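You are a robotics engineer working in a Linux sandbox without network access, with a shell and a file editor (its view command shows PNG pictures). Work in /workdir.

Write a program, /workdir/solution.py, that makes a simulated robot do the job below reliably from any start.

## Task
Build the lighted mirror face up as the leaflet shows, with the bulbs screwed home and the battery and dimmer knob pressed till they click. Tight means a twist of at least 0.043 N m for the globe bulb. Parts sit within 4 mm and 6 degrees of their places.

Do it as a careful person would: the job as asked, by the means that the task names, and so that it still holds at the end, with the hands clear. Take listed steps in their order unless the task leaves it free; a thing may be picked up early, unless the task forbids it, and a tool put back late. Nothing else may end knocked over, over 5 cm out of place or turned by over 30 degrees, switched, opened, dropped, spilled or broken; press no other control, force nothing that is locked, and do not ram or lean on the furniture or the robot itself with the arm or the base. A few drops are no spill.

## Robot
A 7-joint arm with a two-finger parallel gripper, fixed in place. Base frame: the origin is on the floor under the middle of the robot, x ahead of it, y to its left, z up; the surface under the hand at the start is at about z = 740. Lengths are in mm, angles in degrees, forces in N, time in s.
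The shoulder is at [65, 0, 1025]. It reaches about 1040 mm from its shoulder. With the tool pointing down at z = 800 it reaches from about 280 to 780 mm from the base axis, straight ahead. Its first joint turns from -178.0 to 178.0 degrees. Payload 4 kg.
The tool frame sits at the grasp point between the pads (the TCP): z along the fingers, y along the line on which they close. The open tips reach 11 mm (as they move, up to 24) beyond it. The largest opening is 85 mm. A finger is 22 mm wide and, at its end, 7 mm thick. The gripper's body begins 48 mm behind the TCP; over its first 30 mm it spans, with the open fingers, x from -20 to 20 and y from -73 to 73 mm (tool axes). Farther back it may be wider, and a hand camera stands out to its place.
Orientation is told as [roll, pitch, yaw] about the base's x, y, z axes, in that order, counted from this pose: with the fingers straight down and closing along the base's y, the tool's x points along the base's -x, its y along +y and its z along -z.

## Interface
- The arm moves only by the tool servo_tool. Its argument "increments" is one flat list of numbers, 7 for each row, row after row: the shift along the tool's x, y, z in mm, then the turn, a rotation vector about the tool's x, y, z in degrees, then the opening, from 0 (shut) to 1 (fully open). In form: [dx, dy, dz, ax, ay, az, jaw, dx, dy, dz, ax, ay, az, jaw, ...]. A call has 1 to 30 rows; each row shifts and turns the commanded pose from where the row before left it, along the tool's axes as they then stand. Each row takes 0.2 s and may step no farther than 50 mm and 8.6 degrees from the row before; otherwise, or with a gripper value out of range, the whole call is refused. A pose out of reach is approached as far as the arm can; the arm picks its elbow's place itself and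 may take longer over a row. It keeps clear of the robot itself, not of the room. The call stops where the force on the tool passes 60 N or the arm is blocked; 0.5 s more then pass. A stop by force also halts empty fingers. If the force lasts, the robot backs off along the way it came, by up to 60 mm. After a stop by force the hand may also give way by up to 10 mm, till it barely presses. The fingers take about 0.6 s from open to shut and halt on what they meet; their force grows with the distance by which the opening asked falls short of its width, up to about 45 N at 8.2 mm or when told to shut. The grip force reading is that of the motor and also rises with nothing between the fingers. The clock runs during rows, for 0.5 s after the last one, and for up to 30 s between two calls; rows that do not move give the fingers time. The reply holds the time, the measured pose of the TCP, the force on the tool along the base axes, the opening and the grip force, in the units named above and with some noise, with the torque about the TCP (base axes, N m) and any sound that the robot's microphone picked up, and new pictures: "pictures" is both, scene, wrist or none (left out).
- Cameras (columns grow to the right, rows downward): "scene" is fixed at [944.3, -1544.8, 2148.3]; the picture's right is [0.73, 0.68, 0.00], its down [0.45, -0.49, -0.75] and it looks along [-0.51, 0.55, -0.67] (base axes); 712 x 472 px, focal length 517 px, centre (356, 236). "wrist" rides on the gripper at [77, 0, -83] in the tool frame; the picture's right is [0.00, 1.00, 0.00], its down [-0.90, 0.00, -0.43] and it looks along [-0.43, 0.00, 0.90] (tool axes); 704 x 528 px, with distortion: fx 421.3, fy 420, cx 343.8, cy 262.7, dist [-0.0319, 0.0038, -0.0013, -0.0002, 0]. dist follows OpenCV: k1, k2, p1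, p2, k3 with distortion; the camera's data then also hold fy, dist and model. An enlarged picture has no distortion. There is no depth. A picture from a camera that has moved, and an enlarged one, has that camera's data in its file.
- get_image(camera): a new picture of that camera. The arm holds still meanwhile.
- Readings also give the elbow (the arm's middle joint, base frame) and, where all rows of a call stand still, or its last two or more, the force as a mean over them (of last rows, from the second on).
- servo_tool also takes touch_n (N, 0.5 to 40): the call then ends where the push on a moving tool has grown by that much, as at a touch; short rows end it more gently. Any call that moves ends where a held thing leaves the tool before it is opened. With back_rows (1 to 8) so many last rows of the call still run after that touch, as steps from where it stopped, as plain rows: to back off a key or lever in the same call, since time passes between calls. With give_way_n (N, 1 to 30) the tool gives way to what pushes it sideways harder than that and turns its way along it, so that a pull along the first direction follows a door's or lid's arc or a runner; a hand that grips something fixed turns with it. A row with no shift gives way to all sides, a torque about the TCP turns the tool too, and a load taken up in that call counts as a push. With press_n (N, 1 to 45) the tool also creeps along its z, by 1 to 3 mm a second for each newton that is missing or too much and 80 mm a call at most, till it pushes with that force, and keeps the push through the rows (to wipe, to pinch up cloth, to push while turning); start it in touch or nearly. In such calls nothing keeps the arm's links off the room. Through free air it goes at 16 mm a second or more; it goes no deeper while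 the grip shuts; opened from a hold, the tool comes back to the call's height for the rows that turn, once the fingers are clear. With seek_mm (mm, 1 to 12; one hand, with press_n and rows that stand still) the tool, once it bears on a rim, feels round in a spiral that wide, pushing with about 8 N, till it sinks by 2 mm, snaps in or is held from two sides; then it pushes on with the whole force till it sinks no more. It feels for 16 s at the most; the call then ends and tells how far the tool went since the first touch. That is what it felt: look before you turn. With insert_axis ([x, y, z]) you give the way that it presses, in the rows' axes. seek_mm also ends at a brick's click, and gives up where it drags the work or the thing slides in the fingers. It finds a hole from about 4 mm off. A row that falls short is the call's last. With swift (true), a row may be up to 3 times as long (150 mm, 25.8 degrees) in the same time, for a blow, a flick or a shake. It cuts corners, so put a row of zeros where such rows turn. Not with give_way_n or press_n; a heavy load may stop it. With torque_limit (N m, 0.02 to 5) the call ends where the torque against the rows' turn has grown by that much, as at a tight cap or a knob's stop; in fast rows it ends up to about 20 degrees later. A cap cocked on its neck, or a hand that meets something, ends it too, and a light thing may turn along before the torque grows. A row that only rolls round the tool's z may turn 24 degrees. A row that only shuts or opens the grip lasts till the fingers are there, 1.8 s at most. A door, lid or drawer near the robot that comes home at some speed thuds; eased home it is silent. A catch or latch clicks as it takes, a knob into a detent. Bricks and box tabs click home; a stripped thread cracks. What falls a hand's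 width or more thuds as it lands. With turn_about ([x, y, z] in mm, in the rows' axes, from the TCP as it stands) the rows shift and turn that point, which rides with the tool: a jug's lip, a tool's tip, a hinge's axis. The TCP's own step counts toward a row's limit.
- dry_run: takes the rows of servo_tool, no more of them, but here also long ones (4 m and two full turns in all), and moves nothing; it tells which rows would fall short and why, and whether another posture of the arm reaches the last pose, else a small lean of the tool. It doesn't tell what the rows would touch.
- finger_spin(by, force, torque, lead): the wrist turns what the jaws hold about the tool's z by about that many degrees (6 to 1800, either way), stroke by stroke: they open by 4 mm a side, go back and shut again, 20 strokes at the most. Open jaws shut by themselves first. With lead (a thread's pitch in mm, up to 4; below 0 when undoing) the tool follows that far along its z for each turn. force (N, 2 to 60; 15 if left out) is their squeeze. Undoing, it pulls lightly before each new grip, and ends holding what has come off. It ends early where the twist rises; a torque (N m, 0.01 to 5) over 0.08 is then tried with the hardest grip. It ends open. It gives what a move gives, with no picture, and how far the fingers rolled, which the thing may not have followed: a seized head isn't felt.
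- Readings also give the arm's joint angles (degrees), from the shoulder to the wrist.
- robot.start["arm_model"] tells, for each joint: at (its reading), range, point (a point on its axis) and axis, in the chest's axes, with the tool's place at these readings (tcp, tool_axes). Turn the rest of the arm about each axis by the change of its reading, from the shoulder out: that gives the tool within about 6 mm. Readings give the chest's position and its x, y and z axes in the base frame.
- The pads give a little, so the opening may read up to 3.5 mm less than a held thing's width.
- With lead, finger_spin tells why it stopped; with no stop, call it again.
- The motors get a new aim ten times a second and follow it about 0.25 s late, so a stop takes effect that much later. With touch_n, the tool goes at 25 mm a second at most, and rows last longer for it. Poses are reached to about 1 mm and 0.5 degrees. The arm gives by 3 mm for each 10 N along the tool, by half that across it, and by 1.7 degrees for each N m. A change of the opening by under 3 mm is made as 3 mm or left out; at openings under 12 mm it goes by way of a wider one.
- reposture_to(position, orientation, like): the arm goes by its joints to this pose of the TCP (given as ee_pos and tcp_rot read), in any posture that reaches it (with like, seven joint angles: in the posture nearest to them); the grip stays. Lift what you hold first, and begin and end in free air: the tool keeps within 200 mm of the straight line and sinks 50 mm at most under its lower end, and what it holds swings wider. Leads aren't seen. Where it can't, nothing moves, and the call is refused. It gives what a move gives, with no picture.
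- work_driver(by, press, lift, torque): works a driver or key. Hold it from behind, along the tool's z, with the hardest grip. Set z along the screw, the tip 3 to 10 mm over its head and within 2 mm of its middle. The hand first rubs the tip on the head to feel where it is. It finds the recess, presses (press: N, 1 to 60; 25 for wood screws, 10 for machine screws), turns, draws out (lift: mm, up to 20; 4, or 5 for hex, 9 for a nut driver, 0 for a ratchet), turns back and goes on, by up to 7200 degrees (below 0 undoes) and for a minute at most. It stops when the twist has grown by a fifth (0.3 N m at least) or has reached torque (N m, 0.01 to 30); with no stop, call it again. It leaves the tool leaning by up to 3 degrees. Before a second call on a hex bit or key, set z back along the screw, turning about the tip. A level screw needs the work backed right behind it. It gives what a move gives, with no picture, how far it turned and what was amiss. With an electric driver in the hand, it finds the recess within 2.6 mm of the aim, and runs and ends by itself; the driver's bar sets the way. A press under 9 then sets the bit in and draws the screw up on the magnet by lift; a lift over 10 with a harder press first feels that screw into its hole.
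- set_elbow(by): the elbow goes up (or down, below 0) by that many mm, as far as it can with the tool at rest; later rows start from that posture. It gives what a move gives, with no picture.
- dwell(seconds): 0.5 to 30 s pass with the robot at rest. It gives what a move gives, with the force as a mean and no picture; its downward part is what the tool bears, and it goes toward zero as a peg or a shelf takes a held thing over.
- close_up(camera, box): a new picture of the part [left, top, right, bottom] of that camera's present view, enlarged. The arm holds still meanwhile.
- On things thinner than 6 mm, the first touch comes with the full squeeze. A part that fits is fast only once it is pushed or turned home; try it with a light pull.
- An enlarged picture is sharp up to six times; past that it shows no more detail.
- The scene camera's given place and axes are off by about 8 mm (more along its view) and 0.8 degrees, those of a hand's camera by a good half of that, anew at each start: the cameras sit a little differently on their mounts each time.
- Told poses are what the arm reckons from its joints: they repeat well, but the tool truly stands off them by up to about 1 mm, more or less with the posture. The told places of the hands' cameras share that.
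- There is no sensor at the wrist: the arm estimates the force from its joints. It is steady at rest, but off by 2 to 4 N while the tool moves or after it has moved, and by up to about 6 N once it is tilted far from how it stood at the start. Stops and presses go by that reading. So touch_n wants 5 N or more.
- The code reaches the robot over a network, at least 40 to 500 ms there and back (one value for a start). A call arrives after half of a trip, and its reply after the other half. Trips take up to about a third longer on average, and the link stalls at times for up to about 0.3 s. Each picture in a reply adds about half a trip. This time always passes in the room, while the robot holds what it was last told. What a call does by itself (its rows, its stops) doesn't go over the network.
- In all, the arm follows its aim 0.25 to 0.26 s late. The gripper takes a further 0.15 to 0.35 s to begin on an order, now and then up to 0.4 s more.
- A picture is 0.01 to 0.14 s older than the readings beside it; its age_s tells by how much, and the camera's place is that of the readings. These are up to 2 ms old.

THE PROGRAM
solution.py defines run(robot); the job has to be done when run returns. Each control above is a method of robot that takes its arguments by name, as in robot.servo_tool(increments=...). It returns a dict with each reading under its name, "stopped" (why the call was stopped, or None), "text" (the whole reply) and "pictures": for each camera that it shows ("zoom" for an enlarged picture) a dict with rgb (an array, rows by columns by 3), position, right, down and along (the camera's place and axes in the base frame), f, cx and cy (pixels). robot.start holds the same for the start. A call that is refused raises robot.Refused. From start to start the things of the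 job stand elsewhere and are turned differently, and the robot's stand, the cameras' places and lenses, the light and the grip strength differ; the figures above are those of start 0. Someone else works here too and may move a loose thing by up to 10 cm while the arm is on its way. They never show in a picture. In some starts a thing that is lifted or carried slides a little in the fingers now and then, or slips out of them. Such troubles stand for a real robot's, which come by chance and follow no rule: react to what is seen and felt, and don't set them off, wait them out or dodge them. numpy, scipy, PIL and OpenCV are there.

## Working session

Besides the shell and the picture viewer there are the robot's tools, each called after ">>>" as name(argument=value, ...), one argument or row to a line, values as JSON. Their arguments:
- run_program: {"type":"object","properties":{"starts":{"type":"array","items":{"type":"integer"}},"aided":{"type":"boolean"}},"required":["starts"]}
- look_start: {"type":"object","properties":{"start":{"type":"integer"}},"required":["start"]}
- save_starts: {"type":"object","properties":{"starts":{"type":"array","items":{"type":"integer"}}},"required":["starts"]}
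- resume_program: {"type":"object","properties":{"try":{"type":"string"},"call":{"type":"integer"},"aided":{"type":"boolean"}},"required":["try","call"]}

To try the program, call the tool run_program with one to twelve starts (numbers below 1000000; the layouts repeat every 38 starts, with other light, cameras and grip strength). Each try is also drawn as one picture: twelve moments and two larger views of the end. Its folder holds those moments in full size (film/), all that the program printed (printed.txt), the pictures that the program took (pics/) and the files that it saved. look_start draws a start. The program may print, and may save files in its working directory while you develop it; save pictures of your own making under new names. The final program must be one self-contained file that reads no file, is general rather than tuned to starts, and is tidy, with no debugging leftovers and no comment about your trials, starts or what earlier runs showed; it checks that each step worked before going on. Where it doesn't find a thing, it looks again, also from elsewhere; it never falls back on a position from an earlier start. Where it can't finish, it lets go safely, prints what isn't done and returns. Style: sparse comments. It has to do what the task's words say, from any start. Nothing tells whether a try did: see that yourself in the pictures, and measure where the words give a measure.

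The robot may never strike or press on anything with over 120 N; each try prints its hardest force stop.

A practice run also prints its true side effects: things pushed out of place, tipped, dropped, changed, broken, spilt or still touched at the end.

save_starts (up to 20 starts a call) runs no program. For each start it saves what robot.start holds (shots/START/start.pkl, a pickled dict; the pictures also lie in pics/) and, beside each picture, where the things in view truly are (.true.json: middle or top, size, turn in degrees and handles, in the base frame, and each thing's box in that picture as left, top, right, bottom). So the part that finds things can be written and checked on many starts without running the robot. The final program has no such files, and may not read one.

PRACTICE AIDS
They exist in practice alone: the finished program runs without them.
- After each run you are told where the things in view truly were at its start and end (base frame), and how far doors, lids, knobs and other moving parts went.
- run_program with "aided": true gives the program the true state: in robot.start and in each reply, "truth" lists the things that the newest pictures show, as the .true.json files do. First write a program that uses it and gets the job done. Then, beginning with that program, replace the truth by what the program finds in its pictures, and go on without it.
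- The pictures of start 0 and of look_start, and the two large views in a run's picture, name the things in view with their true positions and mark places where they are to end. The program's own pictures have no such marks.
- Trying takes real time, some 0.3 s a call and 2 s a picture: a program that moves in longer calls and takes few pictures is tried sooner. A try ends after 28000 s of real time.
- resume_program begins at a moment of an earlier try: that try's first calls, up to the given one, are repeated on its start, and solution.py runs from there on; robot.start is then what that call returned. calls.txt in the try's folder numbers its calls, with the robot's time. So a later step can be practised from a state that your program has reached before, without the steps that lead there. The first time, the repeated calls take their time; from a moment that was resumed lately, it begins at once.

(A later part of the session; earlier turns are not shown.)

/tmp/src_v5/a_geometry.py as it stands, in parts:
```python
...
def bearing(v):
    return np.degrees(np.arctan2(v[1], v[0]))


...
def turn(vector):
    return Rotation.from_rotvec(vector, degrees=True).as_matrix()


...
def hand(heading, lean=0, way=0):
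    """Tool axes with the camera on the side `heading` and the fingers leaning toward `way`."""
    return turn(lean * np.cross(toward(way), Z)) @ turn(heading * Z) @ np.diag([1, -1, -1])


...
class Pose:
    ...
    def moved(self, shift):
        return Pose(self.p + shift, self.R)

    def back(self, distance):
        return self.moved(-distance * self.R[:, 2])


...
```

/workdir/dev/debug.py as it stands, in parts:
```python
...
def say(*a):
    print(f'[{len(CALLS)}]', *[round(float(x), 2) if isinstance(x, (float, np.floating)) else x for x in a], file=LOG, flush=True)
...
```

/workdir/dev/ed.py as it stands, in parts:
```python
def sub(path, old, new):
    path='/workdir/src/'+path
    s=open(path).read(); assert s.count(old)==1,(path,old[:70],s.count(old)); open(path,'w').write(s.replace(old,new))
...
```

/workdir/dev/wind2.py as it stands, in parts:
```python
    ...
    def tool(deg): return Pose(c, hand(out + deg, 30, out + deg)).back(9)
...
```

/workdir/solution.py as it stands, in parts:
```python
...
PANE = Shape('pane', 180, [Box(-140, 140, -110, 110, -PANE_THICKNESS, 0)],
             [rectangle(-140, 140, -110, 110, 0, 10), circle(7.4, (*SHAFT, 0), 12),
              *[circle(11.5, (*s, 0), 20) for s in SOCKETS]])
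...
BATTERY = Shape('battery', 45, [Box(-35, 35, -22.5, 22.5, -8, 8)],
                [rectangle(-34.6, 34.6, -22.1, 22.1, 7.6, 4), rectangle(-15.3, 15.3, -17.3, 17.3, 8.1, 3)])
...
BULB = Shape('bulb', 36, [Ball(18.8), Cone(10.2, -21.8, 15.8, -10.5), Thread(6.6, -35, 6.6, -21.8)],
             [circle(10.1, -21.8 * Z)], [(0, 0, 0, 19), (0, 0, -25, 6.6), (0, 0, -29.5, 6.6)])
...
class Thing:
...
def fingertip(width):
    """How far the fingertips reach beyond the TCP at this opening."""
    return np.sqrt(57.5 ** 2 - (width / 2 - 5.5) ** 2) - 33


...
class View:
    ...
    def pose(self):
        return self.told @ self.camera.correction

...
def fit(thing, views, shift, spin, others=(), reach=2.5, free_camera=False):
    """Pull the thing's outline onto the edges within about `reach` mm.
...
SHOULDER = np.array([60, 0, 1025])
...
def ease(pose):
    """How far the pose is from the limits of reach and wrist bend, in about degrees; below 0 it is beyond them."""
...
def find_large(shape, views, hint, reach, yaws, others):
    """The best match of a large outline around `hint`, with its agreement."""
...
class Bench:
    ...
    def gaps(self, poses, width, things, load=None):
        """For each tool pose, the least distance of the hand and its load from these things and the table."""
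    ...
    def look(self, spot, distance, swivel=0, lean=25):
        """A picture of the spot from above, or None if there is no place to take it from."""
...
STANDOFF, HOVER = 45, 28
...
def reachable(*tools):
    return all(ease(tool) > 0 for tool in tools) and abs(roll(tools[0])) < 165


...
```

```bash
cd /workdir && sed -n 1340,1700p solution.py
```

```text
class Builder(Handler):
    def fetch(self, shape, ways, goals):
        """Pick up the part of this kind that is easiest to bring to the goals."""
        if not self.stock(shape) and not self.search(shape, self.arm.pose.p, 3):
            raise Trouble(f'a {shape.name} was not found')
        for _ in range(6):
            parts = sorted(self.stock(shape), key=lambda t: norm(t.pose.p - SHOULDER))
            if any(self.pick(thing, self.plans(thing, ways, goals)) for thing in parts):
                return
            if not any(self.shift(thing) for thing in parts if thing in self.loose):
                break
        raise Trouble(f'no way to take a {shape.name}')

    def shift(self, thing):
        """Move a part to where it is easier to take, a bulb into the tray if it can; tells whether there was a way."""
        self.inspect(thing)
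        spots = self.free_spots(thing.shape)
        options = [(any_holds(thing.shape), spots, self.lay_down)]
        if thing.shape is BULB:
            holes = [self.tray.pose @ hole for hole in self.free_holes()]
            anyhow = self.free_spots(BULB, anyhow=True)
            options = [(holds(BULB, (20, 32, 44), sides=(180,)), holes, self.stand_in_tray), *options,
                       (askew_holds((20, 35, 50, 68, 90)) + cap_holds(), spots, self.lay_down),
                       (holds(BULB, (90, 112, 135, 158)), anyhow, self.lay_down),
                       (askew_holds((68, 90, 112, 130, 145, 160)), anyhow, self.lay_down)]
        for ways, goals, put in options:
            if self.pick(thing, self.plans(thing, ways, goals)):
                return put()
        return thing.shape is BULB and self.drag(thing)

    def height_in(self, seat, views):
        """How far above its home these pictures show a part in the seat, or None if they show none."""
        home, others = self.housing.pose @ seat.home, self.but(seat.part)
        tries = [Thing(seat.shape, home.moved(z * Z)) for z in np.arange(0, seat.travel + 2, 1.5)]
        seen = max(tries, key=lambda t: evidence(t, views, others, 0.6))
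        score = fit(seen, views, (0.7, 0.7, 1.5), 0.5, others, reach=2)
        if seat.shape in SNAP_FITS:
            score = confirmed(seen, views, others)
        off = home.local(seen.pose.p)
        if score > 0.45 and norm(off[:2]) < 3 and abs(off[2] - seat.travel / 2) < seat.travel / 2 + 3:
            return off[2]

    def measure(self, seat, view):
        """The part's height above its home, from this picture or else from closer looks; None if it isn't there."""
        height = view and self.height_in(seat, [view])
        if height is None:
            views = self.close_looks(self.housing.pose(seat.rest.p + 12 * Z), seat.part)
            if not self.track(self.housing, views):
                self.refind(self.housing)
                views = self.close_looks(self.housing.pose(seat.rest.p + 12 * Z), seat.part)
            height = self.height_in(seat, views)
        self.things, self.built = self.but(seat.part), [thing for thing in self.built if thing is not seat.part]
        if height is not None:
            self.count_in(seat, height)
        elif seat.shape is RING:
            self.find_cocked(seat, views)
        return height

    def find_cocked(self, seat, views):
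        """Count a ring that hangs askew on its socket among the loose parts."""
        top = self.housing.pose(seat.home.p + 12 * Z)
        poses = [Pose(top, turn(tilt * toward(way))) for tilt in (18, 36) for way in range(0, 360, 30)]
        ring = Thing(RING, best_fit(RING, [*poses, Pose(top + 7 * Z)], views, self.things, 9))
        if agreement(ring, views, self.things) > 0.5:
            self.things.append(ring)
            self.loose.append(ring)

    def count_in(self, seat, height):
        seat.part.pose = self.housing.pose @ seat.home.moved(height * Z)
        self.things.append(seat.part)
        self.built.append(seat.part)

    def install(self, seat):
        shape, height = seat.shape, None
        if seat.part in self.things or self.missing(shape):
            height = self.measure(seat, self.look(self.housing.pose(seat.rest.p), 230))
        if height is None:
            self.fetch(shape, holds(shape, seat.leans), [self.housing.pose @ seat.rest])
            self.arm.clicked = False
            self.insert(self.housing, [seat.rest], seat.depth)
            if shape in SNAP_FITS:
                self.arm.jaw = 0
                self.push(((self.housing.pose @ seat.home) @ self.held.pose.inverse()).p[2] - 2)
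            self.release()
            self.count_in(seat, 0 if self.arm.clicked else seat.travel)
            height = self.measure(seat, self.snap())
        if height is not None and (shape is BULB or shape in SNAP_FITS and (height > 2.5 or not self.arm.clicked)):
            self.screw_home(seat.part) if shape is BULB else self.press_home(seat.part)
            height = self.measure(seat, self.snap())
        if height is None:
            self.dropped = True
            raise Trouble(f'the {shape.name} is not in its place')
        if height > 2.5:
            raise Trouble(f'the {shape.name} is not home')

    def fit_bulb(self, seat, ring):
        if seat.part not in self.things:
            self.install(ring)
        self.install(seat)

    def push(self, lowest):
        """Push straight down until there is a click, the force is at its limit or the TCP is at the height `lowest`."""
        aim, force = self.arm.pose, np.zeros(3)
        for _ in range(30):
            aim, start = aim.moved((*0.12 * force[:2], -np.clip((54 - force[2]) / 4, 1, 4))), aim
            if not self.arm.move(aim, step=2, start=start):
                return
            force = np.array(self.arm.reply['wrist_force'])
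            if force[2] > (20 if self.arm.clicked else 51) or self.arm.pose.p[2] < lowest:
                break
        self.arm.move(self.arm.pose.moved(-Z), step=4, start=aim)

    def press_home(self, part):
        """Push on the part with shut fingers until it has clicked."""
        top, out = part.pose(8 * Z), bearing(part.pose.p - SHOULDER)
        tools = [Pose(top, hand(out + swivel, lean, out)).back(fingertip(0)) for lean in (0, 4, 8) for swivel in (0, 40, -40)]
        tools = [tool for tool in tools if ease(tool.moved(15 * Z)) > 1]
        self.arm.grip(0)
        self.travel(*[tool.moved(15 * Z) for tool in tools])
        self.arm.move(self.arm.pose.moved(-20 * Z), step=3, touch_n=6)
        self.push(self.arm.pose.p[2] - 16)
        self.arm.move(self.arm.pose.moved(60 * Z), step=15)
        self.arm.grip(70)
        if not self.arm.clicked:
            raise Trouble(f'the {part.shape.name} did not click')

    def screw_home(self, bulb):
        tight = self.screw(bulb)
        if self.arm.width < self.arm.jaw - 5:
            self.arm.grip(self.arm.jaw)
        self.back_off()
        if not tight:
            raise Trouble('the bulb did not come tight')

    def screw(self, bulb):
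        centre, others = bulb.pose.p, self.but(bulb)
        out, self.arm.jaw = bearing(centre - SHOULDER), GRIPS[BULB][0] + 12
        upright = Pose(centre + GRIPS[BULB][1] * Z, hand(out))
        path = ease(upright.back(32)) > 2 and self.route(upright.back(32), [upright])
        if path:
            self.follow(*path)
            self.follow(upright, step=8, touch_n=10)
            return self.spin()
        for lean, sweep, swivel in product((14, 22, 30, 38), (45, 35), (0, 15, -15)):
            poses = stroke(centre, out + swivel, lean, sweep)
            lowest = [pose.moved(-8 * Z) for pose in poses]
            if min(map(ease, [poses[0].back(32), *poses, *lowest])) > 3 and self.gaps(lowest, self.arm.jaw, others).min() > 2:
                path = self.route(poses[0].back(32), poses[::3])
                if path:
                    self.follow(*path)
                    self.follow(poses[0], step=8, touch_n=10)
                    return self.wind(centre, out + swivel, lean, sweep)
        raise Trouble('no way to turn the bulb')

    def spin(self):
        stops = 0
        for _ in range(7):
            reply = self.arm.note(self.robot.finger_spin(by=400, force=15, torque=TORQUE, lead=PITCH))
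            stops = ('twist' in (reply['stopped'] or '')) * (1 + stops * (reply['fingers rolled'] < 60))
            if stops == 2 or reply['stopped'] and not stops:
                break
        return stops == 2

    def wind(self, centre, heading, lean, sweep):
        """Screw in a bulb that the hand can only reach leaning, until it has had its turns and resists three strokes."""
        width, lowest = GRIPS[BULB][0], self.housing.pose.p[2] + GLOBE_HOME
        needed, turned, stops, aim = min(centre[2] - lowest + 2, 8.2) / PITCH * 360, 0, 0, None
        while turned < needed + 500:
            poses = stroke(np.r_[centre[:2], max(centre[2] - turned * PITCH / 360, lowest)], heading, lean, sweep)
            if aim:
                self.follow(*[pose for pose in poses[:0:-1] if rolled(pose, aim) > 3], poses[0], start=aim)
            self.arm.grip(width - 3.5)
            free = self.arm.move(*poses[1:], start=poses[0], torque_limit=0.25)
            aim = poses[-1] if free else self.arm.pose
            turned += max(rolled(poses[0], aim), 25)
            stops = (not free) * (1 + stops * (rolled(poses[0], aim) < 45))
            self.arm.grip(width + 12)
            if stops >= 3 and turned > needed:
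                return True
        return False

    def pane_moves(self, x, yaw):
        """The tool's poses to pinch the pane, lift it, hang it on the far sockets and let its front down."""
        pane, grip, seat = self.pane.pose, at_edge(x, yaw, 0, 1.5), self.housing.pose.moved(PANE_THICKNESS * Z)
        pinch = pane @ at_edge(x, yaw, 27 + max(yaw - 15, 0) / 5, 9)
        lifted = tipped(pane, 72 if pane.p[2] > seat.p[2] - 5 else 49, 19) @ grip
        hung = tipped(seat.moved(SOCKET_TOP * Z), 68, 8) @ grip
        raised = Pose(lifted.p * (1, 1, 0) + (hung.p[2] + 62) * Z + ((seat.p - pane.p) @ seat.R[:, 1]) * seat.R[:, 1], lifted.R)
        lowering = [seat.moved(z * Z) @ at_edge(x, yaw, dip, 11, depth)
                    for z, dip, depth in ((22, 27, 0), (14, 35, -12), (-3, 35, -14), (-3, 35, -60))]
        return [pinch.back(STANDOFF).moved(70 * Z), pinch.back(STANDOFF), pinch], [lifted, raised], hung, lowering

    def pane_grips(self):
        """Places and yaws for the grip on the pane, the best first, each with the loose parts that are in its way."""
        found, fixed = [], self.but(self.pane, self.housing, *self.loose)
        for x, yaw in product(range(-75, 91, 15), (5, 10, 15, 20, 25, 30, 36, 42)):
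            pinch, lift, hung, lowering = self.pane_moves(x, yaw)
            poses = [*pinch, *lift, hung, *lowering]
            room, lever = min(map(ease, poses)), abs(toward(yaw) @ (x, 110, 0))
            if room > 0 and min(self.gaps([*pinch, *lowering], 22, fixed).min(), self.gaps([*lift, hung], 3, fixed).min()) > -0.5:
                blockers = [t for t in self.loose if min(Thing(HAND, pose).gap(t) for pose in poses) < 4]
                found.append((lever / 20 + abs(yaw - 15) / 8 - min(room, 12) / 2 + len(blockers), x, yaw, blockers))
        return [grip[1:] for grip in sorted(found, key=lambda grip: grip[0])]

    def pane_plan(self, grips):
        """The first of these grips with which the arm can do all the moves, and the path to it."""
        for x, yaw, blockers in grips:
            pinch, lift, hung, lowering = self.pane_moves(x, yaw)
            margin = -15 * toward(bearing(hung.back(WRIST_TO_TCP).p))
            path = (x, yaw) not in self.failed_grips and self.route(
                pinch[0], [*pinch[1:], *lift, hung.moved(20 * Z + margin), hung.moved(-14 * Z + margin), *lowering])
            if path:
                return x, yaw, blockers, path
        raise Trouble('no way to take the pane')

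    def shut_in(self, thing):
        """Whether the seated pane would keep the hand from this part."""
        seated = Thing(PANE, self.housing.pose.moved(PANE_THICKNESS * Z))
        things = [seated, *self.but(self.pane, *self.loose)]
        return thing.gap(seated) < 3 or thing.gap(seated) < 45 and not self.plans(
            thing, any_holds(thing.shape), self.free_spots(thing.shape), things)

    def clear_way(self):
        """Move the parts that the pane would shut in or the hand would meet; tells whether any was moved."""
        parts = dict.fromkeys([*filter(self.shut_in, self.loose), *self.pane_plan(self.pane_grips())[2]])
        return any([self.shift(part) for part in parts if part in self.loose])

    def see_pane(self):
        """Measure the pane from above; tells whether it is down on the housing."""
        views = self.overviews(self.pane, 290)
        score = fit(self.pane, views, (4, 4, 10), 2, self.but(self.housing), reach=5)
        if score < 0.45:
            views = self.overviews(self.pane, 380)
            levels = (self.table + 33, *self.housing.pose.p[2] + PANE_THICKNESS + np.array([0, SOCKET_TOP]))
            hints = [Pose((*self.pane.pose.p[:2], z), self.housing.pose.R) for z in levels]
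            seen, score = max((find_large(PANE, views, hint, 120, range(-24, 25, 3), []) for hint in hints), key=lambda f: f[1])
            if score < 0.4:
                raise Trouble('the pane was not found again')
            self.pane.pose = seen.pose
        if abs(self.pane.pose.p[2] - self.table - 33) < 2.5 and angle(self.pane.pose.R[:, 2], Z) < 2:
            self.level(self.pane, self.table + 33, views)
        off = self.housing.pose.local(self.pane.pose.p) - PANE_THICKNESS * Z
        if norm(off) < 60:
            self.track(self.housing, views)
            off = self.housing.pose.local(self.pane.pose.p) - PANE_THICKNESS * Z
        return norm(off) < 3.5 and angle(self.pane.pose.R[:, 2], Z) < 2.5

    def fit_pane(self):
        for _ in range(6):
            seated = self.see_pane()
            if seated or not self.clear_way():
                break
        if not seated:
            self.hang_pane()
            if not self.see_pane():
                raise Trouble('the pane is not down on the housing')
        self.pane.pose = Pose((*self.pane.pose.p[:2], self.housing.pose.p[2] + PANE_THICKNESS), self.housing.pose.R)
        self.built.append(self.pane)

    def hang_pane(self):
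        self.arm.jaw = 22
        x, yaw, _, path = self.pane_plan([grip for grip in self.pane_grips() if not grip[2]])
        pinch, lift, hung, lowering = self.pane_moves(x, yaw)
        self.failed_grips.add((x, yaw))
        self.follow(*path)
        self.pinch_pane(*pinch)
        self.carry_pane([pinch[2], *lift, hung.moved(20 * Z), hung.moved(6 * Z), hung.moved(-7 * Z)])
        self.failed_grips.remove((x, yaw))
        bent = norm(turn_of(self.arm.pose.R @ hung.R.T))
        missed = bent > 0.75
        last = hung.moved((0 if missed else -14) * Z)
        if self.arm.move(last, step=3, start=hung.moved(-7 * Z)):
            self.arm.jaw = 22
            self.arm.move(*lowering[:1 if missed else -1], step=3, sweep=3, start=last)
        self.pane.pose = self.housing.pose.moved((PANE_THICKNESS + SOCKET_TOP * missed) * Z)
        self.arm.grip(22)
        self.arm.move(self.arm.pose.back(50), step=10)
        self.follow(self.arm.pose.moved(100 * Z))
        self.arm.jaw = 85

    def pinch_pane(self, high, before, pinch):
        self.follow(before, step=30)
        seen = Thing(PANE, self.pane.pose)
        score = fit(seen, [self.snap()], 1, 0.3, self.but(self.pane), reach=2)
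        if score < 0.4 or norm(seen.pose.p - self.pane.pose.p) > 3 or not self.arm.move(pinch, step=10, touch_n=10):
            self.follow(before, high, step=15)
            raise Trouble('the pane could not be taken where it was seen')
        self.arm.grip(0)

    def carry_pane(self, poses):
        """Take the pinched pane through these poses, or else back the way it came."""
        for i, step in enumerate((3, 8, 20, 6, 3)):
            moved = self.arm.move(poses[i + 1], step=step, sweep=1.5, start=poses[i])
            if not self.arm.holding:
                self.pane.pose = Pose(self.pane.pose.p + (self.arm.pose.p - poses[0].p) * (1, 1, 0), self.pane.pose.R)
            elif moved:
                continue
            else:
                self.arm.move(*poses[i::-1], step=5, sweep=1.5)
            self.arm.grip(22)
            self.back_off(60)
            raise Trouble('the pane could not be carried to the housing')

    def recover(self):
        """After a mishap: raise the hand, put down what it holds, and look for what it has lost."""
        self.arm.move(self.arm.pose.moved(30 * Z), step=15)
        if self.held and self.arm.holding:
            holes = [self.tray.pose @ hole for hole in self.free_holes() if self.held.shape is BULB]
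            self.stand_in_tray() if self.can_land(holes) else self.lay_down()
        elif self.held:
            lost, self.held, self.dropped = self.held, None, True
            self.arm.jaw = 85
            self.search(lost.shape, self.arm.pose(lost.pose.p), 1)

    def persist(self, step, *arguments):
        """Do a step, trying again after each mishap; returns what kept it from being done, or None."""
        trouble = None
        for _ in range(8):
            try:
                if trouble:
                    self.recover()
                return step(*arguments)
            except (Trouble, self.robot.Refused, IndexError, ValueError) as mishap:
                trouble = mishap
        return trouble

    def steps(self):
        yield 'finding the kit', self.explore
        yield 'the battery', self.install, Seat(BATTERY, POCKET, -10, 2, 8, (0, 12))
        yield 'the pane', self.fit_pane
        sockets = sorted(SOCKETS, key=lambda s: -norm(self.housing.pose((*s, 0)) - SHOULDER))
        rings = [Seat(RING, socket, 10, 10, 29, (0, 12, 24)) for socket in sockets]
        for i, ring in enumerate(rings):
            yield f'ring {i + 1}', self.install, ring
        for i, ring in enumerate(rings):
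            yield f'bulb {i + 1}', self.fit_bulb, Seat(BULB, sockets[i], GLOBE_HOME, 52.5, 57.5, (0, 15, 28)), ring
        yield 'the knob', self.install, Seat(KNOB, SHAFT, 11, 13, 20, (0, 12, 24))

    def withdraw(self):
        if self.held and self.arm.holding:
            self.persist(self.recover)
        if self.held and self.arm.holding:
            self.arm.move(self.arm.pose.moved(-300 * Z), step=5, touch_n=6)
            self.release()
        self.arm.move(self.arm.pose.back(40), self.arm.pose.back(40).moved(60 * Z), step=20)


def run(robot):
    builder = Builder(robot)
    for name, *step in builder.steps():
        trouble = builder.persist(*step)
        if trouble:
            print(f'Not done: {name} and all that follows it in the leaflet ({trouble}).')
            break
    else:
        print('The mirror is built.')
    builder.withdraw()
```

```bash
cd /workdir && cat > /tmp/lint.py <<'E'
import ast,sys
src=open('solution.py').read(); t=ast.parse(src)
names={n.id for n in ast.walk(t) if isinstance(n,ast.Name) and isinstance(n.ctx,ast.Load)}|{n.attr for n in ast.walk(t) if isinstance(n,ast.Attribute) and isinstance(n.ctx,ast.Load)}
for n in ast.walk(t):
    if isinstance(n,(ast.Import,ast.ImportFrom)):
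        for a in n.names:
            if (a.asname or a.name) not in names: print('unused import',a.name)
    if isinstance(n,(ast.FunctionDef,ast.ClassDef)) and n.name not in names and not n.name.startswith('__'): print('unused def',n.name)
    if isinstance(n,ast.FunctionDef):
        st={m.id for m in ast.walk(n) if isinstance(m,ast.Name) and isinstance(m.ctx,ast.Store)}|{a.arg for a in n.args.args}
        ld={m.id for m in ast.walk(n) if isinstance(m,ast.Name) and isinstance(m.ctx,ast.Load)}
        for v in st-ld-{'_','self'}: print('unused var',n.name,v)
    if isinstance(n,ast.Attribute) and isinstance(n.ctx,ast.Store) and n.attr not in names: print('unused attr',n.attr)
for n in t.body:
    if isinstance(n,ast.Assign):
        for m in ast.walk(n):
            if isinstance(m,ast.Name) and isinstance(m.ctx,ast.Store) and m.id not in names: print('unused const',m.id)
for i,l in enumerate(src.split('\n'),1):
    if len(l)>125: print(i,len(l))
E
python /tmp/lint.py; grep -n "say(" src/*.py | head -50
```

```text
unused import map_coordinates
unused def run
unused var silhouette eye
unused var silhouette eye
746 126
883 127
954 128
1062 127
1072 130
1116 129
1174 135
1272 128
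1457 126
1488 126
1529 128
1541 130
1577 128
src/e_find.py:139:    say('   level', shape.name, best.pose.p, angle(best.pose.R[:, 2], Z), evidence(best, views, others), evidence(level, views, others), len(support(best, views, others)))
src/f_bench.py:112:        say('housing', self.housing.pose.p, bearing(self.housing.pose.R[:, 0]))
src/f_bench.py:122:        say('calibrated', score, self.housing.pose.p, self.camera.correction.p, turn_of(self.camera.correction.R))
src/f_bench.py:159:                say('gone', self.told(thing))
src/f_bench.py:165:            say('found', *[self.told(t) for t in found])
src/f_bench.py:184:        say('track', host.shape.name, score, whole.pose.p - host.pose.p)
src/f_bench.py:190:        say('   firm', score, firm.pose.p - host.pose.p, self.told(firm), bearing(firm.pose.R[:, 0]))
src/f_bench.py:229:            say(shape.name, score, self.frame.local(thing.pose.p), turn_of(hint.R.T @ thing.pose.R))
src/g_handler.py:98:        say('inspected', self.told(thing))
src/g_handler.py:112:                say('NO ROUTE', self.told(thing), tool.R[:, 2], roll(tool), ease(tool))
src/g_handler.py:120:        say('pick', self.told(seen), score, 'moved', seen.pose.p - planned.p, 'lean', angle(hold.tool.R[:, 2], -Z), 'jaw', self.arm.jaw, 'roll', roll(tool), 'ease', ease(tool))
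src/g_handler.py:136:        say('gripped', self.arm.width, self.held.pose.p)
src/g_handler.py:169:        say('in hand', self.told(best), np.array(scores), 'change', view.tool.local(best.pose.p) - self.held.pose.p, turn_of(expected.R.T @ best.pose.R))
src/g_handler.py:197:                say('REPLAN')
src/g_handler.py:210:                say('lowered' if not offset.any() else 'PROBED', (self.arm.pose.p - above(0).p), bool(self.arm.reply['stopped']), self.arm.reply['wrist_force'])
src/g_handler.py:215:                say('SOUGHT', (self.arm.pose.p - above(0).p), self.arm.reply['stopped'])
src/g_handler.py:256:                say('drag', shift @ self.frame.R, angle(tool.R[:, 2], -Z))
src/g_handler.py:262:                say('cupped', tool.local(self.arm.pose.p), self.arm.reply['stopped'], self.arm.reply['wrist_force'])
src/g_handler.py:264:                say('dragged', tool.moved(shift).local(self.arm.pose.p), self.arm.reply['stopped'], self.arm.reply['wrist_force'])
src/h_builder.py:62:        say('shift', self.told(thing))
src/h_builder.py:87:        say('in seat', self.told(seen), score, agreement(seen, views, others), off)
src/h_builder.py:112:        say('cocked', self.told(ring), agreement(ring, views, self.things))
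src/h_builder.py:158:            say('   pushed', self.arm.pose.p[2] - lowest, self.arm.pose.p - aim.p, force, turn_of(self.arm.pose.R @ aim.R.T))
src/h_builder.py:162:        say('   eased', self.arm.pose.p[2] - lowest, self.arm.reply['wrist_force'])
src/h_builder.py:201:                    say('wind', lean, sweep, swivel)
src/h_builder.py:211:            say('spin', reply['stopped'], reply['fingers rolled'], self.arm.pose.p, self.arm.width)
src/h_builder.py:226:            say('   grip', self.arm.width, self.arm.reply['gripper_force'], self.arm.pose.p - poses[0].p)
src/h_builder.py:229:            say('   stroke', free, rolled(poses[0], aim), turned, self.arm.reply['moment'], self.arm.reply['wrist_force'])
src/h_builder.py:267:            say('   grip', x, yaw, len(blockers), bool(path))
src/h_builder.py:299:        say('pane', self.told(self.pane), score, off)
src/h_builder.py:321:        say('pane plan', x, yaw)
src/h_builder.py:328:        say('probe', bent, turn_of(self.arm.pose.R @ hung.R.T) @ self.housing.pose.R, self.arm.pose.p - hung.moved(-7 * Z).p)
src/h_builder.py:344:        say('pane edge', score, seen.pose.p - self.pane.pose.p)
src/h_builder.py:354:            say('carried', moved, self.arm.width, self.arm.reply['joint angles'], self.arm.pose.p - poses[i + 1].p, self.arm.reply['wrist_force'])
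src/h_builder.py:385:                say('TROUBLE', step.__name__, repr(mishap), '' if isinstance(mishap, Trouble) else traceback.format_exc())
src/z_run.py:6:        say('=====', name, builder.arm.reply['clock'])
```

```bash
cd /workdir && cp -r src /tmp/src_v6a && cat dev/ed.py && grep -n "map_coordinates" src/*.py dev/*.py | head; for n in 746 883 954 1062 1072 1116 1174 1272 1457 1488 1529 1541 1577; do sed -n "${n}p" solution.py; done; sed -n 178,194p src/f_bench.py; tail -c 200 src/a_geometry.py | cat -A | tail -4; for f in src/[a-z]_*.py; do echo "== $f"; head -3 $f; tail -2 $f | cat -A | cut -c1-80; done
```

```text
def sub(path, old, new):
    path='/workdir/src/'+path
    s=open(path).read(); assert s.count(old)==1,(path,old[:70],s.count(old)); open(path,'w').write(s.replace(old,new))
def between(path, a, b, new):
    path='/workdir/src/'+path
    s=open(path).read(); assert s.count(a)==1,(a,s.count(a)); i=s.index(a); j=s.index(b,i+1) if b else len(s); open(path,'w').write(s[:i]+new+s[j:])
A,B,C,D,E,F,G,H='a_geometry.py b_parts.py c_vision.py d_arm.py e_find.py f_bench.py g_handler.py h_builder.py'.split()
src/a_geometry.py:7:from scipy.ndimage import map_coordinates
dev/geo.py:4:from scipy.ndimage import map_coordinates
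dev/geo.py:32:    I = np.stack([map_coordinates(v.img[..., k], [S[..., 1], S[..., 0]], order=1, mode='nearest') for k in range(3)], -1)
    bulbs = [Thing(BULB, Pose(centre, turn(a * Z) @ turn(tilt * Y))) for tilt in (68, 98, 145, 165) for a in range(0, 360, 8)]
        views = [self.look(self.housing.pose.p, *how) for how in ((300, 80, 12), (290, 20, 35), (280, -30, 0), (300, -85, 20))]
        score = fit(firm, views, (0.7, 0.7, 0.01), 0.01, others + [part for part in parts if part.shape is not BULB], reach=1.2)
        tools = [(tool, goal) for tool, goal in tools if tool.R[2, 2] < -0.3 and reachable(tool, tool.moved((HOVER + 10) * Z))]
        tools = [tool for tool in tools if tool.R[2, 2] < -0.4 and reachable(tool, tool.back(STANDOFF), tool.moved(STANDOFF * Z))]
        seen, spin = Thing(thing.shape, planned), {BATTERY: (0.5, 0.5, 2), BULB: (1, 1, 0.01)}.get(thing.shape, (0.3, 0.3, 0.01))
            lookouts = [pose for pose in lookouts if ease(pose) > 0 and self.gaps([pose], self.arm.width, self.things, self.held) > 15]
        return [Pose(spot, turn((bearing(SHOULDER - spot) + way) * Z) @ turn(tilt * Y)) for way, tilt in ways for spot in spots]
        tools = [Pose(top, hand(out + swivel, lean, out)).back(fingertip(0)) for lean in (0, 4, 8) for swivel in (0, 40, -40)]
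            if min(map(ease, [poses[0].back(32), *poses, *lowest])) > 3 and self.gaps(lowest, self.arm.jaw, others).min() > 2:
        raised = Pose(lifted.p * (1, 1, 0) + (hung.p[2] + 62) * Z + ((seat.p - pane.p) @ seat.R[:, 1]) * seat.R[:, 1], lifted.R)
            if room > 0 and min(self.gaps([*pinch, *lowering], 22, fixed).min(), self.gaps([*lift, hung], 3, fixed).min()) > -0.5:
            seen, score = max((find_large(PANE, views, hint, 120, range(-24, 25, 3), []) for hint in hints), key=lambda f: f[1])
    def track(self, host, views, load=None, spin=0.01):
        """Follow a small shift of the housing or tray; tells whether it was seen."""
        parts, shifts = self.built * (host is self.housing), grid(5, 0.5)
        others, whole = [*self.but(host, *parts), *filter(None, [load])], Assembly(host, parts)
        whole.pose = whole.pose.moved(shifts[scan(whole, views, shifts, others).argmax()])
        score = fit(whole, views, (1, 1, 0.01), (0.01, 0.01, spin), others, reach=1.2)
        say('track', host.shape.name, score, whole.pose.p - host.pose.p)
        if score < 0.35:
            return False
        self.displace(host, whole.pose)
        firm = Assembly(host, [part for part in parts if part.shape is BULB])
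        score = fit(firm, views, (0.7, 0.7, 0.01), 0.01, others + [part for part in parts if part.shape is not BULB], reach=1.2)
        say('   firm', score, firm.pose.p - host.pose.p, self.told(firm), bearing(firm.pose.R[:, 0]))
        self.displace(host, firm.pose)
        return True

    def displace(self, host, pose):
    """Too shiny to show a steady outline."""$
$
    def silhouette(self, eye):$
        return NO_CURVE$
== src/a_geometry.py
"""Builds the lighted mirror: battery, pane, trim rings, bulbs and dimmer knob, in the leaflet's order."""
from functools import cached_property
from itertools import combinations, islice, product
    def silhouette(self, eye):$
        return NO_CURVE$
== src/b_parts.py

# ---------------------------------------------------------------- the parts of the kit

HAND = Shape('hand', 340, [], [], gripper(22))$
$
== src/c_vision.py

# ---------------------------------------------------------------- seeing

    shares = support(thing, views, others, slack)$
    return shares.sum() / max(len(shares), 30)$
== src/d_arm.py

# ---------------------------------------------------------------- the arm

                        turn(tilt0 + t * (tilt1 - tilt0)) @ hand(h0 + t * sweep)
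$
== src/e_find.py

# ---------------------------------------------------------------- finding things

                found.append((score, thing))$
    return [thing for _, thing in sorted(found, key=lambda f: -f[0])]$
== src/f_bench.py

# ---------------------------------------------------------------- moving and looking about the bench

        raise Trouble(f'the {shape.name} was not found')$
$
== src/g_handler.py


# ---------------------------------------------------------------- picking up and putting down
        self.inspect(thing)$
        return thing$
== src/h_builder.py


# ---------------------------------------------------------------- building the mirror
            self.release()$
        self.arm.move(self.arm.pose.back(40), self.arm.pose.back(40).moved(60 * 
== src/z_run.py


def run(robot):
        print('The mirror is built.')$
    builder.withdraw()$
```

```bash
cd /workdir && cat > /tmp/t.py <<'E'
exec(open('/workdir/dev/ed.py').read())
sub(A,"from scipy.ndimage import map_coordinates\n","")
sub(E,"""    bulbs = [Thing(BULB, Pose(centre, turn(a * Z) @ turn(tilt * Y))) for tilt in (68, 98, 145, 165) for a in range(0, 360, 8)]
""","""    bulbs = [Thing(BULB, Pose(centre, turn(a * Z) @ turn(tilt * Y)))
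             for tilt in (68, 98, 145, 165) for a in range(0, 360, 8)]
""")
sub(F,"""        views = [self.look(self.housing.pose.p, *how) for how in ((300, 80, 12), (290, 20, 35), (280, -30, 0), (300, -85, 20))]
""","""        stances = (300, 80, 12), (290, 20, 35), (280, -30, 0), (300, -85, 20)
        views = [self.look(self.housing.pose.p, *stance) for stance in stances]
""")
sub(F,"        score = fit(firm, views,","        fit(firm, views,")
sub(F,"say('   firm', score, ","say('   firm', ")
sub(G,"""        tools = [(tool, goal) for tool, goal in tools if tool.R[2, 2] < -0.3 and reachable(tool, tool.moved((HOVER + 10) * Z))]
""","""        tools = [(tool, goal) for tool, goal in tools
                 if tool.R[2, 2] < -0.3 and reachable(tool, tool.moved((HOVER + 10) * Z))]
""")
sub(G,"""        tools = [tool for tool in tools if tool.R[2, 2] < -0.4 and reachable(tool, tool.back(STANDOFF), tool.moved(STANDOFF * Z))]
""","""        tools = [tool for tool in tools
                 if tool.R[2, 2] < -0.4 and reachable(tool, tool.back(STANDOFF), tool.moved(STANDOFF * Z))]
""")
sub(G,"""        seen, spin = Thing(thing.shape, planned), {BATTERY: (0.5, 0.5, 2), BULB: (1, 1, 0.01)}.get(thing.shape, (0.3, 0.3, 0.01))
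""","""        seen = Thing(thing.shape, planned)
        spin = {BATTERY: (0.5, 0.5, 2), BULB: (1, 1, 0.01)}.get(thing.shape, (0.3, 0.3, 0.01))
""")
sub(G,"""            lookouts = [pose for pose in lookouts if ease(pose) > 0 and self.gaps([pose], self.arm.width, self.things, self.held) > 15]
""","""            lookouts = [pose for pose in lookouts
                        if ease(pose) > 0 and self.gaps([pose], self.arm.width, self.things, self.held) > 15]
""")
sub(G,"""        return [Pose(spot, turn((bearing(SHOULDER - spot) + way) * Z) @ turn(tilt * Y)) for way, tilt in ways for spot in spots]
""","""        return [Pose(spot, turn((bearing(SHOULDER - spot) + way) * Z) @ turn(tilt * Y))
                for way, tilt in ways for spot in spots]
""")
sub(H,"""        tools = [Pose(top, hand(out + swivel, lean, out)).back(fingertip(0)) for lean in (0, 4, 8) for swivel in (0, 40, -40)]
""","""        tools = [Pose(top, hand(out + swivel, lean, out)).back(fingertip(0))
                 for lean in (0, 4, 8) for swivel in (0, 40, -40)]
""")
sub(H,"""            if min(map(ease, [poses[0].back(32), *poses, *lowest])) > 3 and self.gaps(lowest, self.arm.jaw, others).min() > 2:
""","""            room = min(map(ease, [poses[0].back(32), *poses, *lowest]))
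            if room > 3 and self.gaps(lowest, self.arm.jaw, others).min() > 2:
""")
sub(H,"""        raised = Pose(lifted.p * (1, 1, 0) + (hung.p[2] + 62) * Z + ((seat.p - pane.p) @ seat.R[:, 1]) * seat.R[:, 1], lifted.R)
""","""        abreast = lifted.p + ((seat.p - pane.p) @ seat.R[:, 1]) * seat.R[:, 1]
        raised = Pose((*abreast[:2], hung.p[2] + 62), lifted.R)
""")
sub(H,"""            if room > 0 and min(self.gaps([*pinch, *lowering], 22, fixed).min(), self.gaps([*lift, hung], 3, fixed).min()) > -0.5:
""","""            if room > 0 and min(*self.gaps([*pinch, *lowering], 22, fixed), *self.gaps([*lift, hung], 3, fixed)) > -0.5:
""")
sub(H,"""            seen, score = max((find_large(PANE, views, hint, 120, range(-24, 25, 3), []) for hint in hints), key=lambda f: f[1])
""","""            finds = [find_large(PANE, views, hint, 120, range(-24, 25, 3), []) for hint in hints]
            seen, score = max(finds, key=lambda find: find[1])
""")
import glob,re
for f in sorted(glob.glob('/workdir/src/[a-z]_*.py')):
    s=open(f).read().strip('\n')+'\n'
    if not f.endswith('a_geometry.py'): s='\n\n'+s
    open(f,'w').write(s)
E
python /tmp/t.py && ./mk.sh final && python /tmp/lint.py; python - <<'E'
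import re
s=open('/workdir/solution.py').read()
print(len(re.findall(r'\n\n\n\n',s)), s.count('say('), s.count('truth'), s.count('open('))
E
grep -n "^# ---" -B3 solution.py | grep -c '^[0-9]*-$'; cp solution.py /tmp/final_v6.py; cp -r src /tmp/src_v6; cat dev/debug.py | head -40
```

```text
unused def run
unused var silhouette eye
unused var silhouette eye
0 0 0 0
16

import pickle, sys, time, traceback
np.set_printoptions(suppress=True, precision=2, linewidth=200)
LOG = open('log.txt', 'w'); CALLS = []; TRUTH = []; RESUME = None
def say(*a):
    print(f'[{len(CALLS)}]', *[round(float(x), 2) if isinstance(x, (float, np.floating)) else x for x in a], file=LOG, flush=True)
class Recorder:
    def __init__(s, robot):
        s.robot, s.start, s.Refused, s.old = robot, robot.start, robot.Refused, []
        if RESUME: s.start, s.old = pickle.load(open(f'/workdir/runs/{RESUME[0]}/calls.pkl', 'rb')); s.old = s.old[:RESUME[1]]
    def live(s, name, k):
        if len(CALLS) >= len(s.old): return getattr(s.robot, name)(**k)
        n, _, o, who = s.old[len(CALLS)]; assert n == name, (len(CALLS), n, name, who)
        if o is None: raise s.Refused()
        return {**o, 'pictures': {n: {**p, 'rgb': cv2.imdecode(p['rgb'], 1)} for n, p in o['pictures'].items()}}
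    def __getattr__(s, name):
        def call(**k):
            who = [f.name for f in traceback.extract_stack()[:-1]][-5:]
            try: o = s.live(name, k)
            except s.Refused as e:
                CALLS.append((name, k, None, who)); say('REFUSED', name, e); raise
            c = dict(o); c['pictures'] = {n: {**p, 'rgb': cv2.imencode('.png', p['rgb'])[1]} for n, p in o.get('pictures', {}).items()}
            if name != 'get_image': c.pop('truth', None)
            elif 'truth' in o: TRUTH[:] = o['truth']
            CALLS.append((name, k, c, who))
            if o.get('stopped') and 'as much as' not in o['stopped'] and 'twist' not in o['stopped']: say('STOPPED', o['stopped'])
            if 'heard' in o['text']: say('HEARD', [l for l in o['text'].split('\n') if 'heard' in l])
            if 'out of reach' in o['text'] and name != 'dry_run': say('REACH', [l for l in o['text'].split('\n') if 'out of reach' in l])
            return o
        return call
_run = run
def run(robot):
    t = time.time()
    try: _run(Recorder(robot))
    finally:
        say('real time', time.time() - t, 'cpu', time.process_time())
        pickle.dump((dict(robot.start), CALLS), open('calls.pkl', 'wb'))
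def _told(self, th):
    key = {'battery': 'pack'}.get(th.shape.name, th.shape.name); c = th.pose((0, 0, {'bulb': -8, 'pane': -1.5}.get(th.shape.name, 0)))
    where = f"{th.shape.name}@{np.round(self.frame.local(th.pose.p)).astype(int)} t{angle(th.pose.R[:, 2], Z):.0f}"
```

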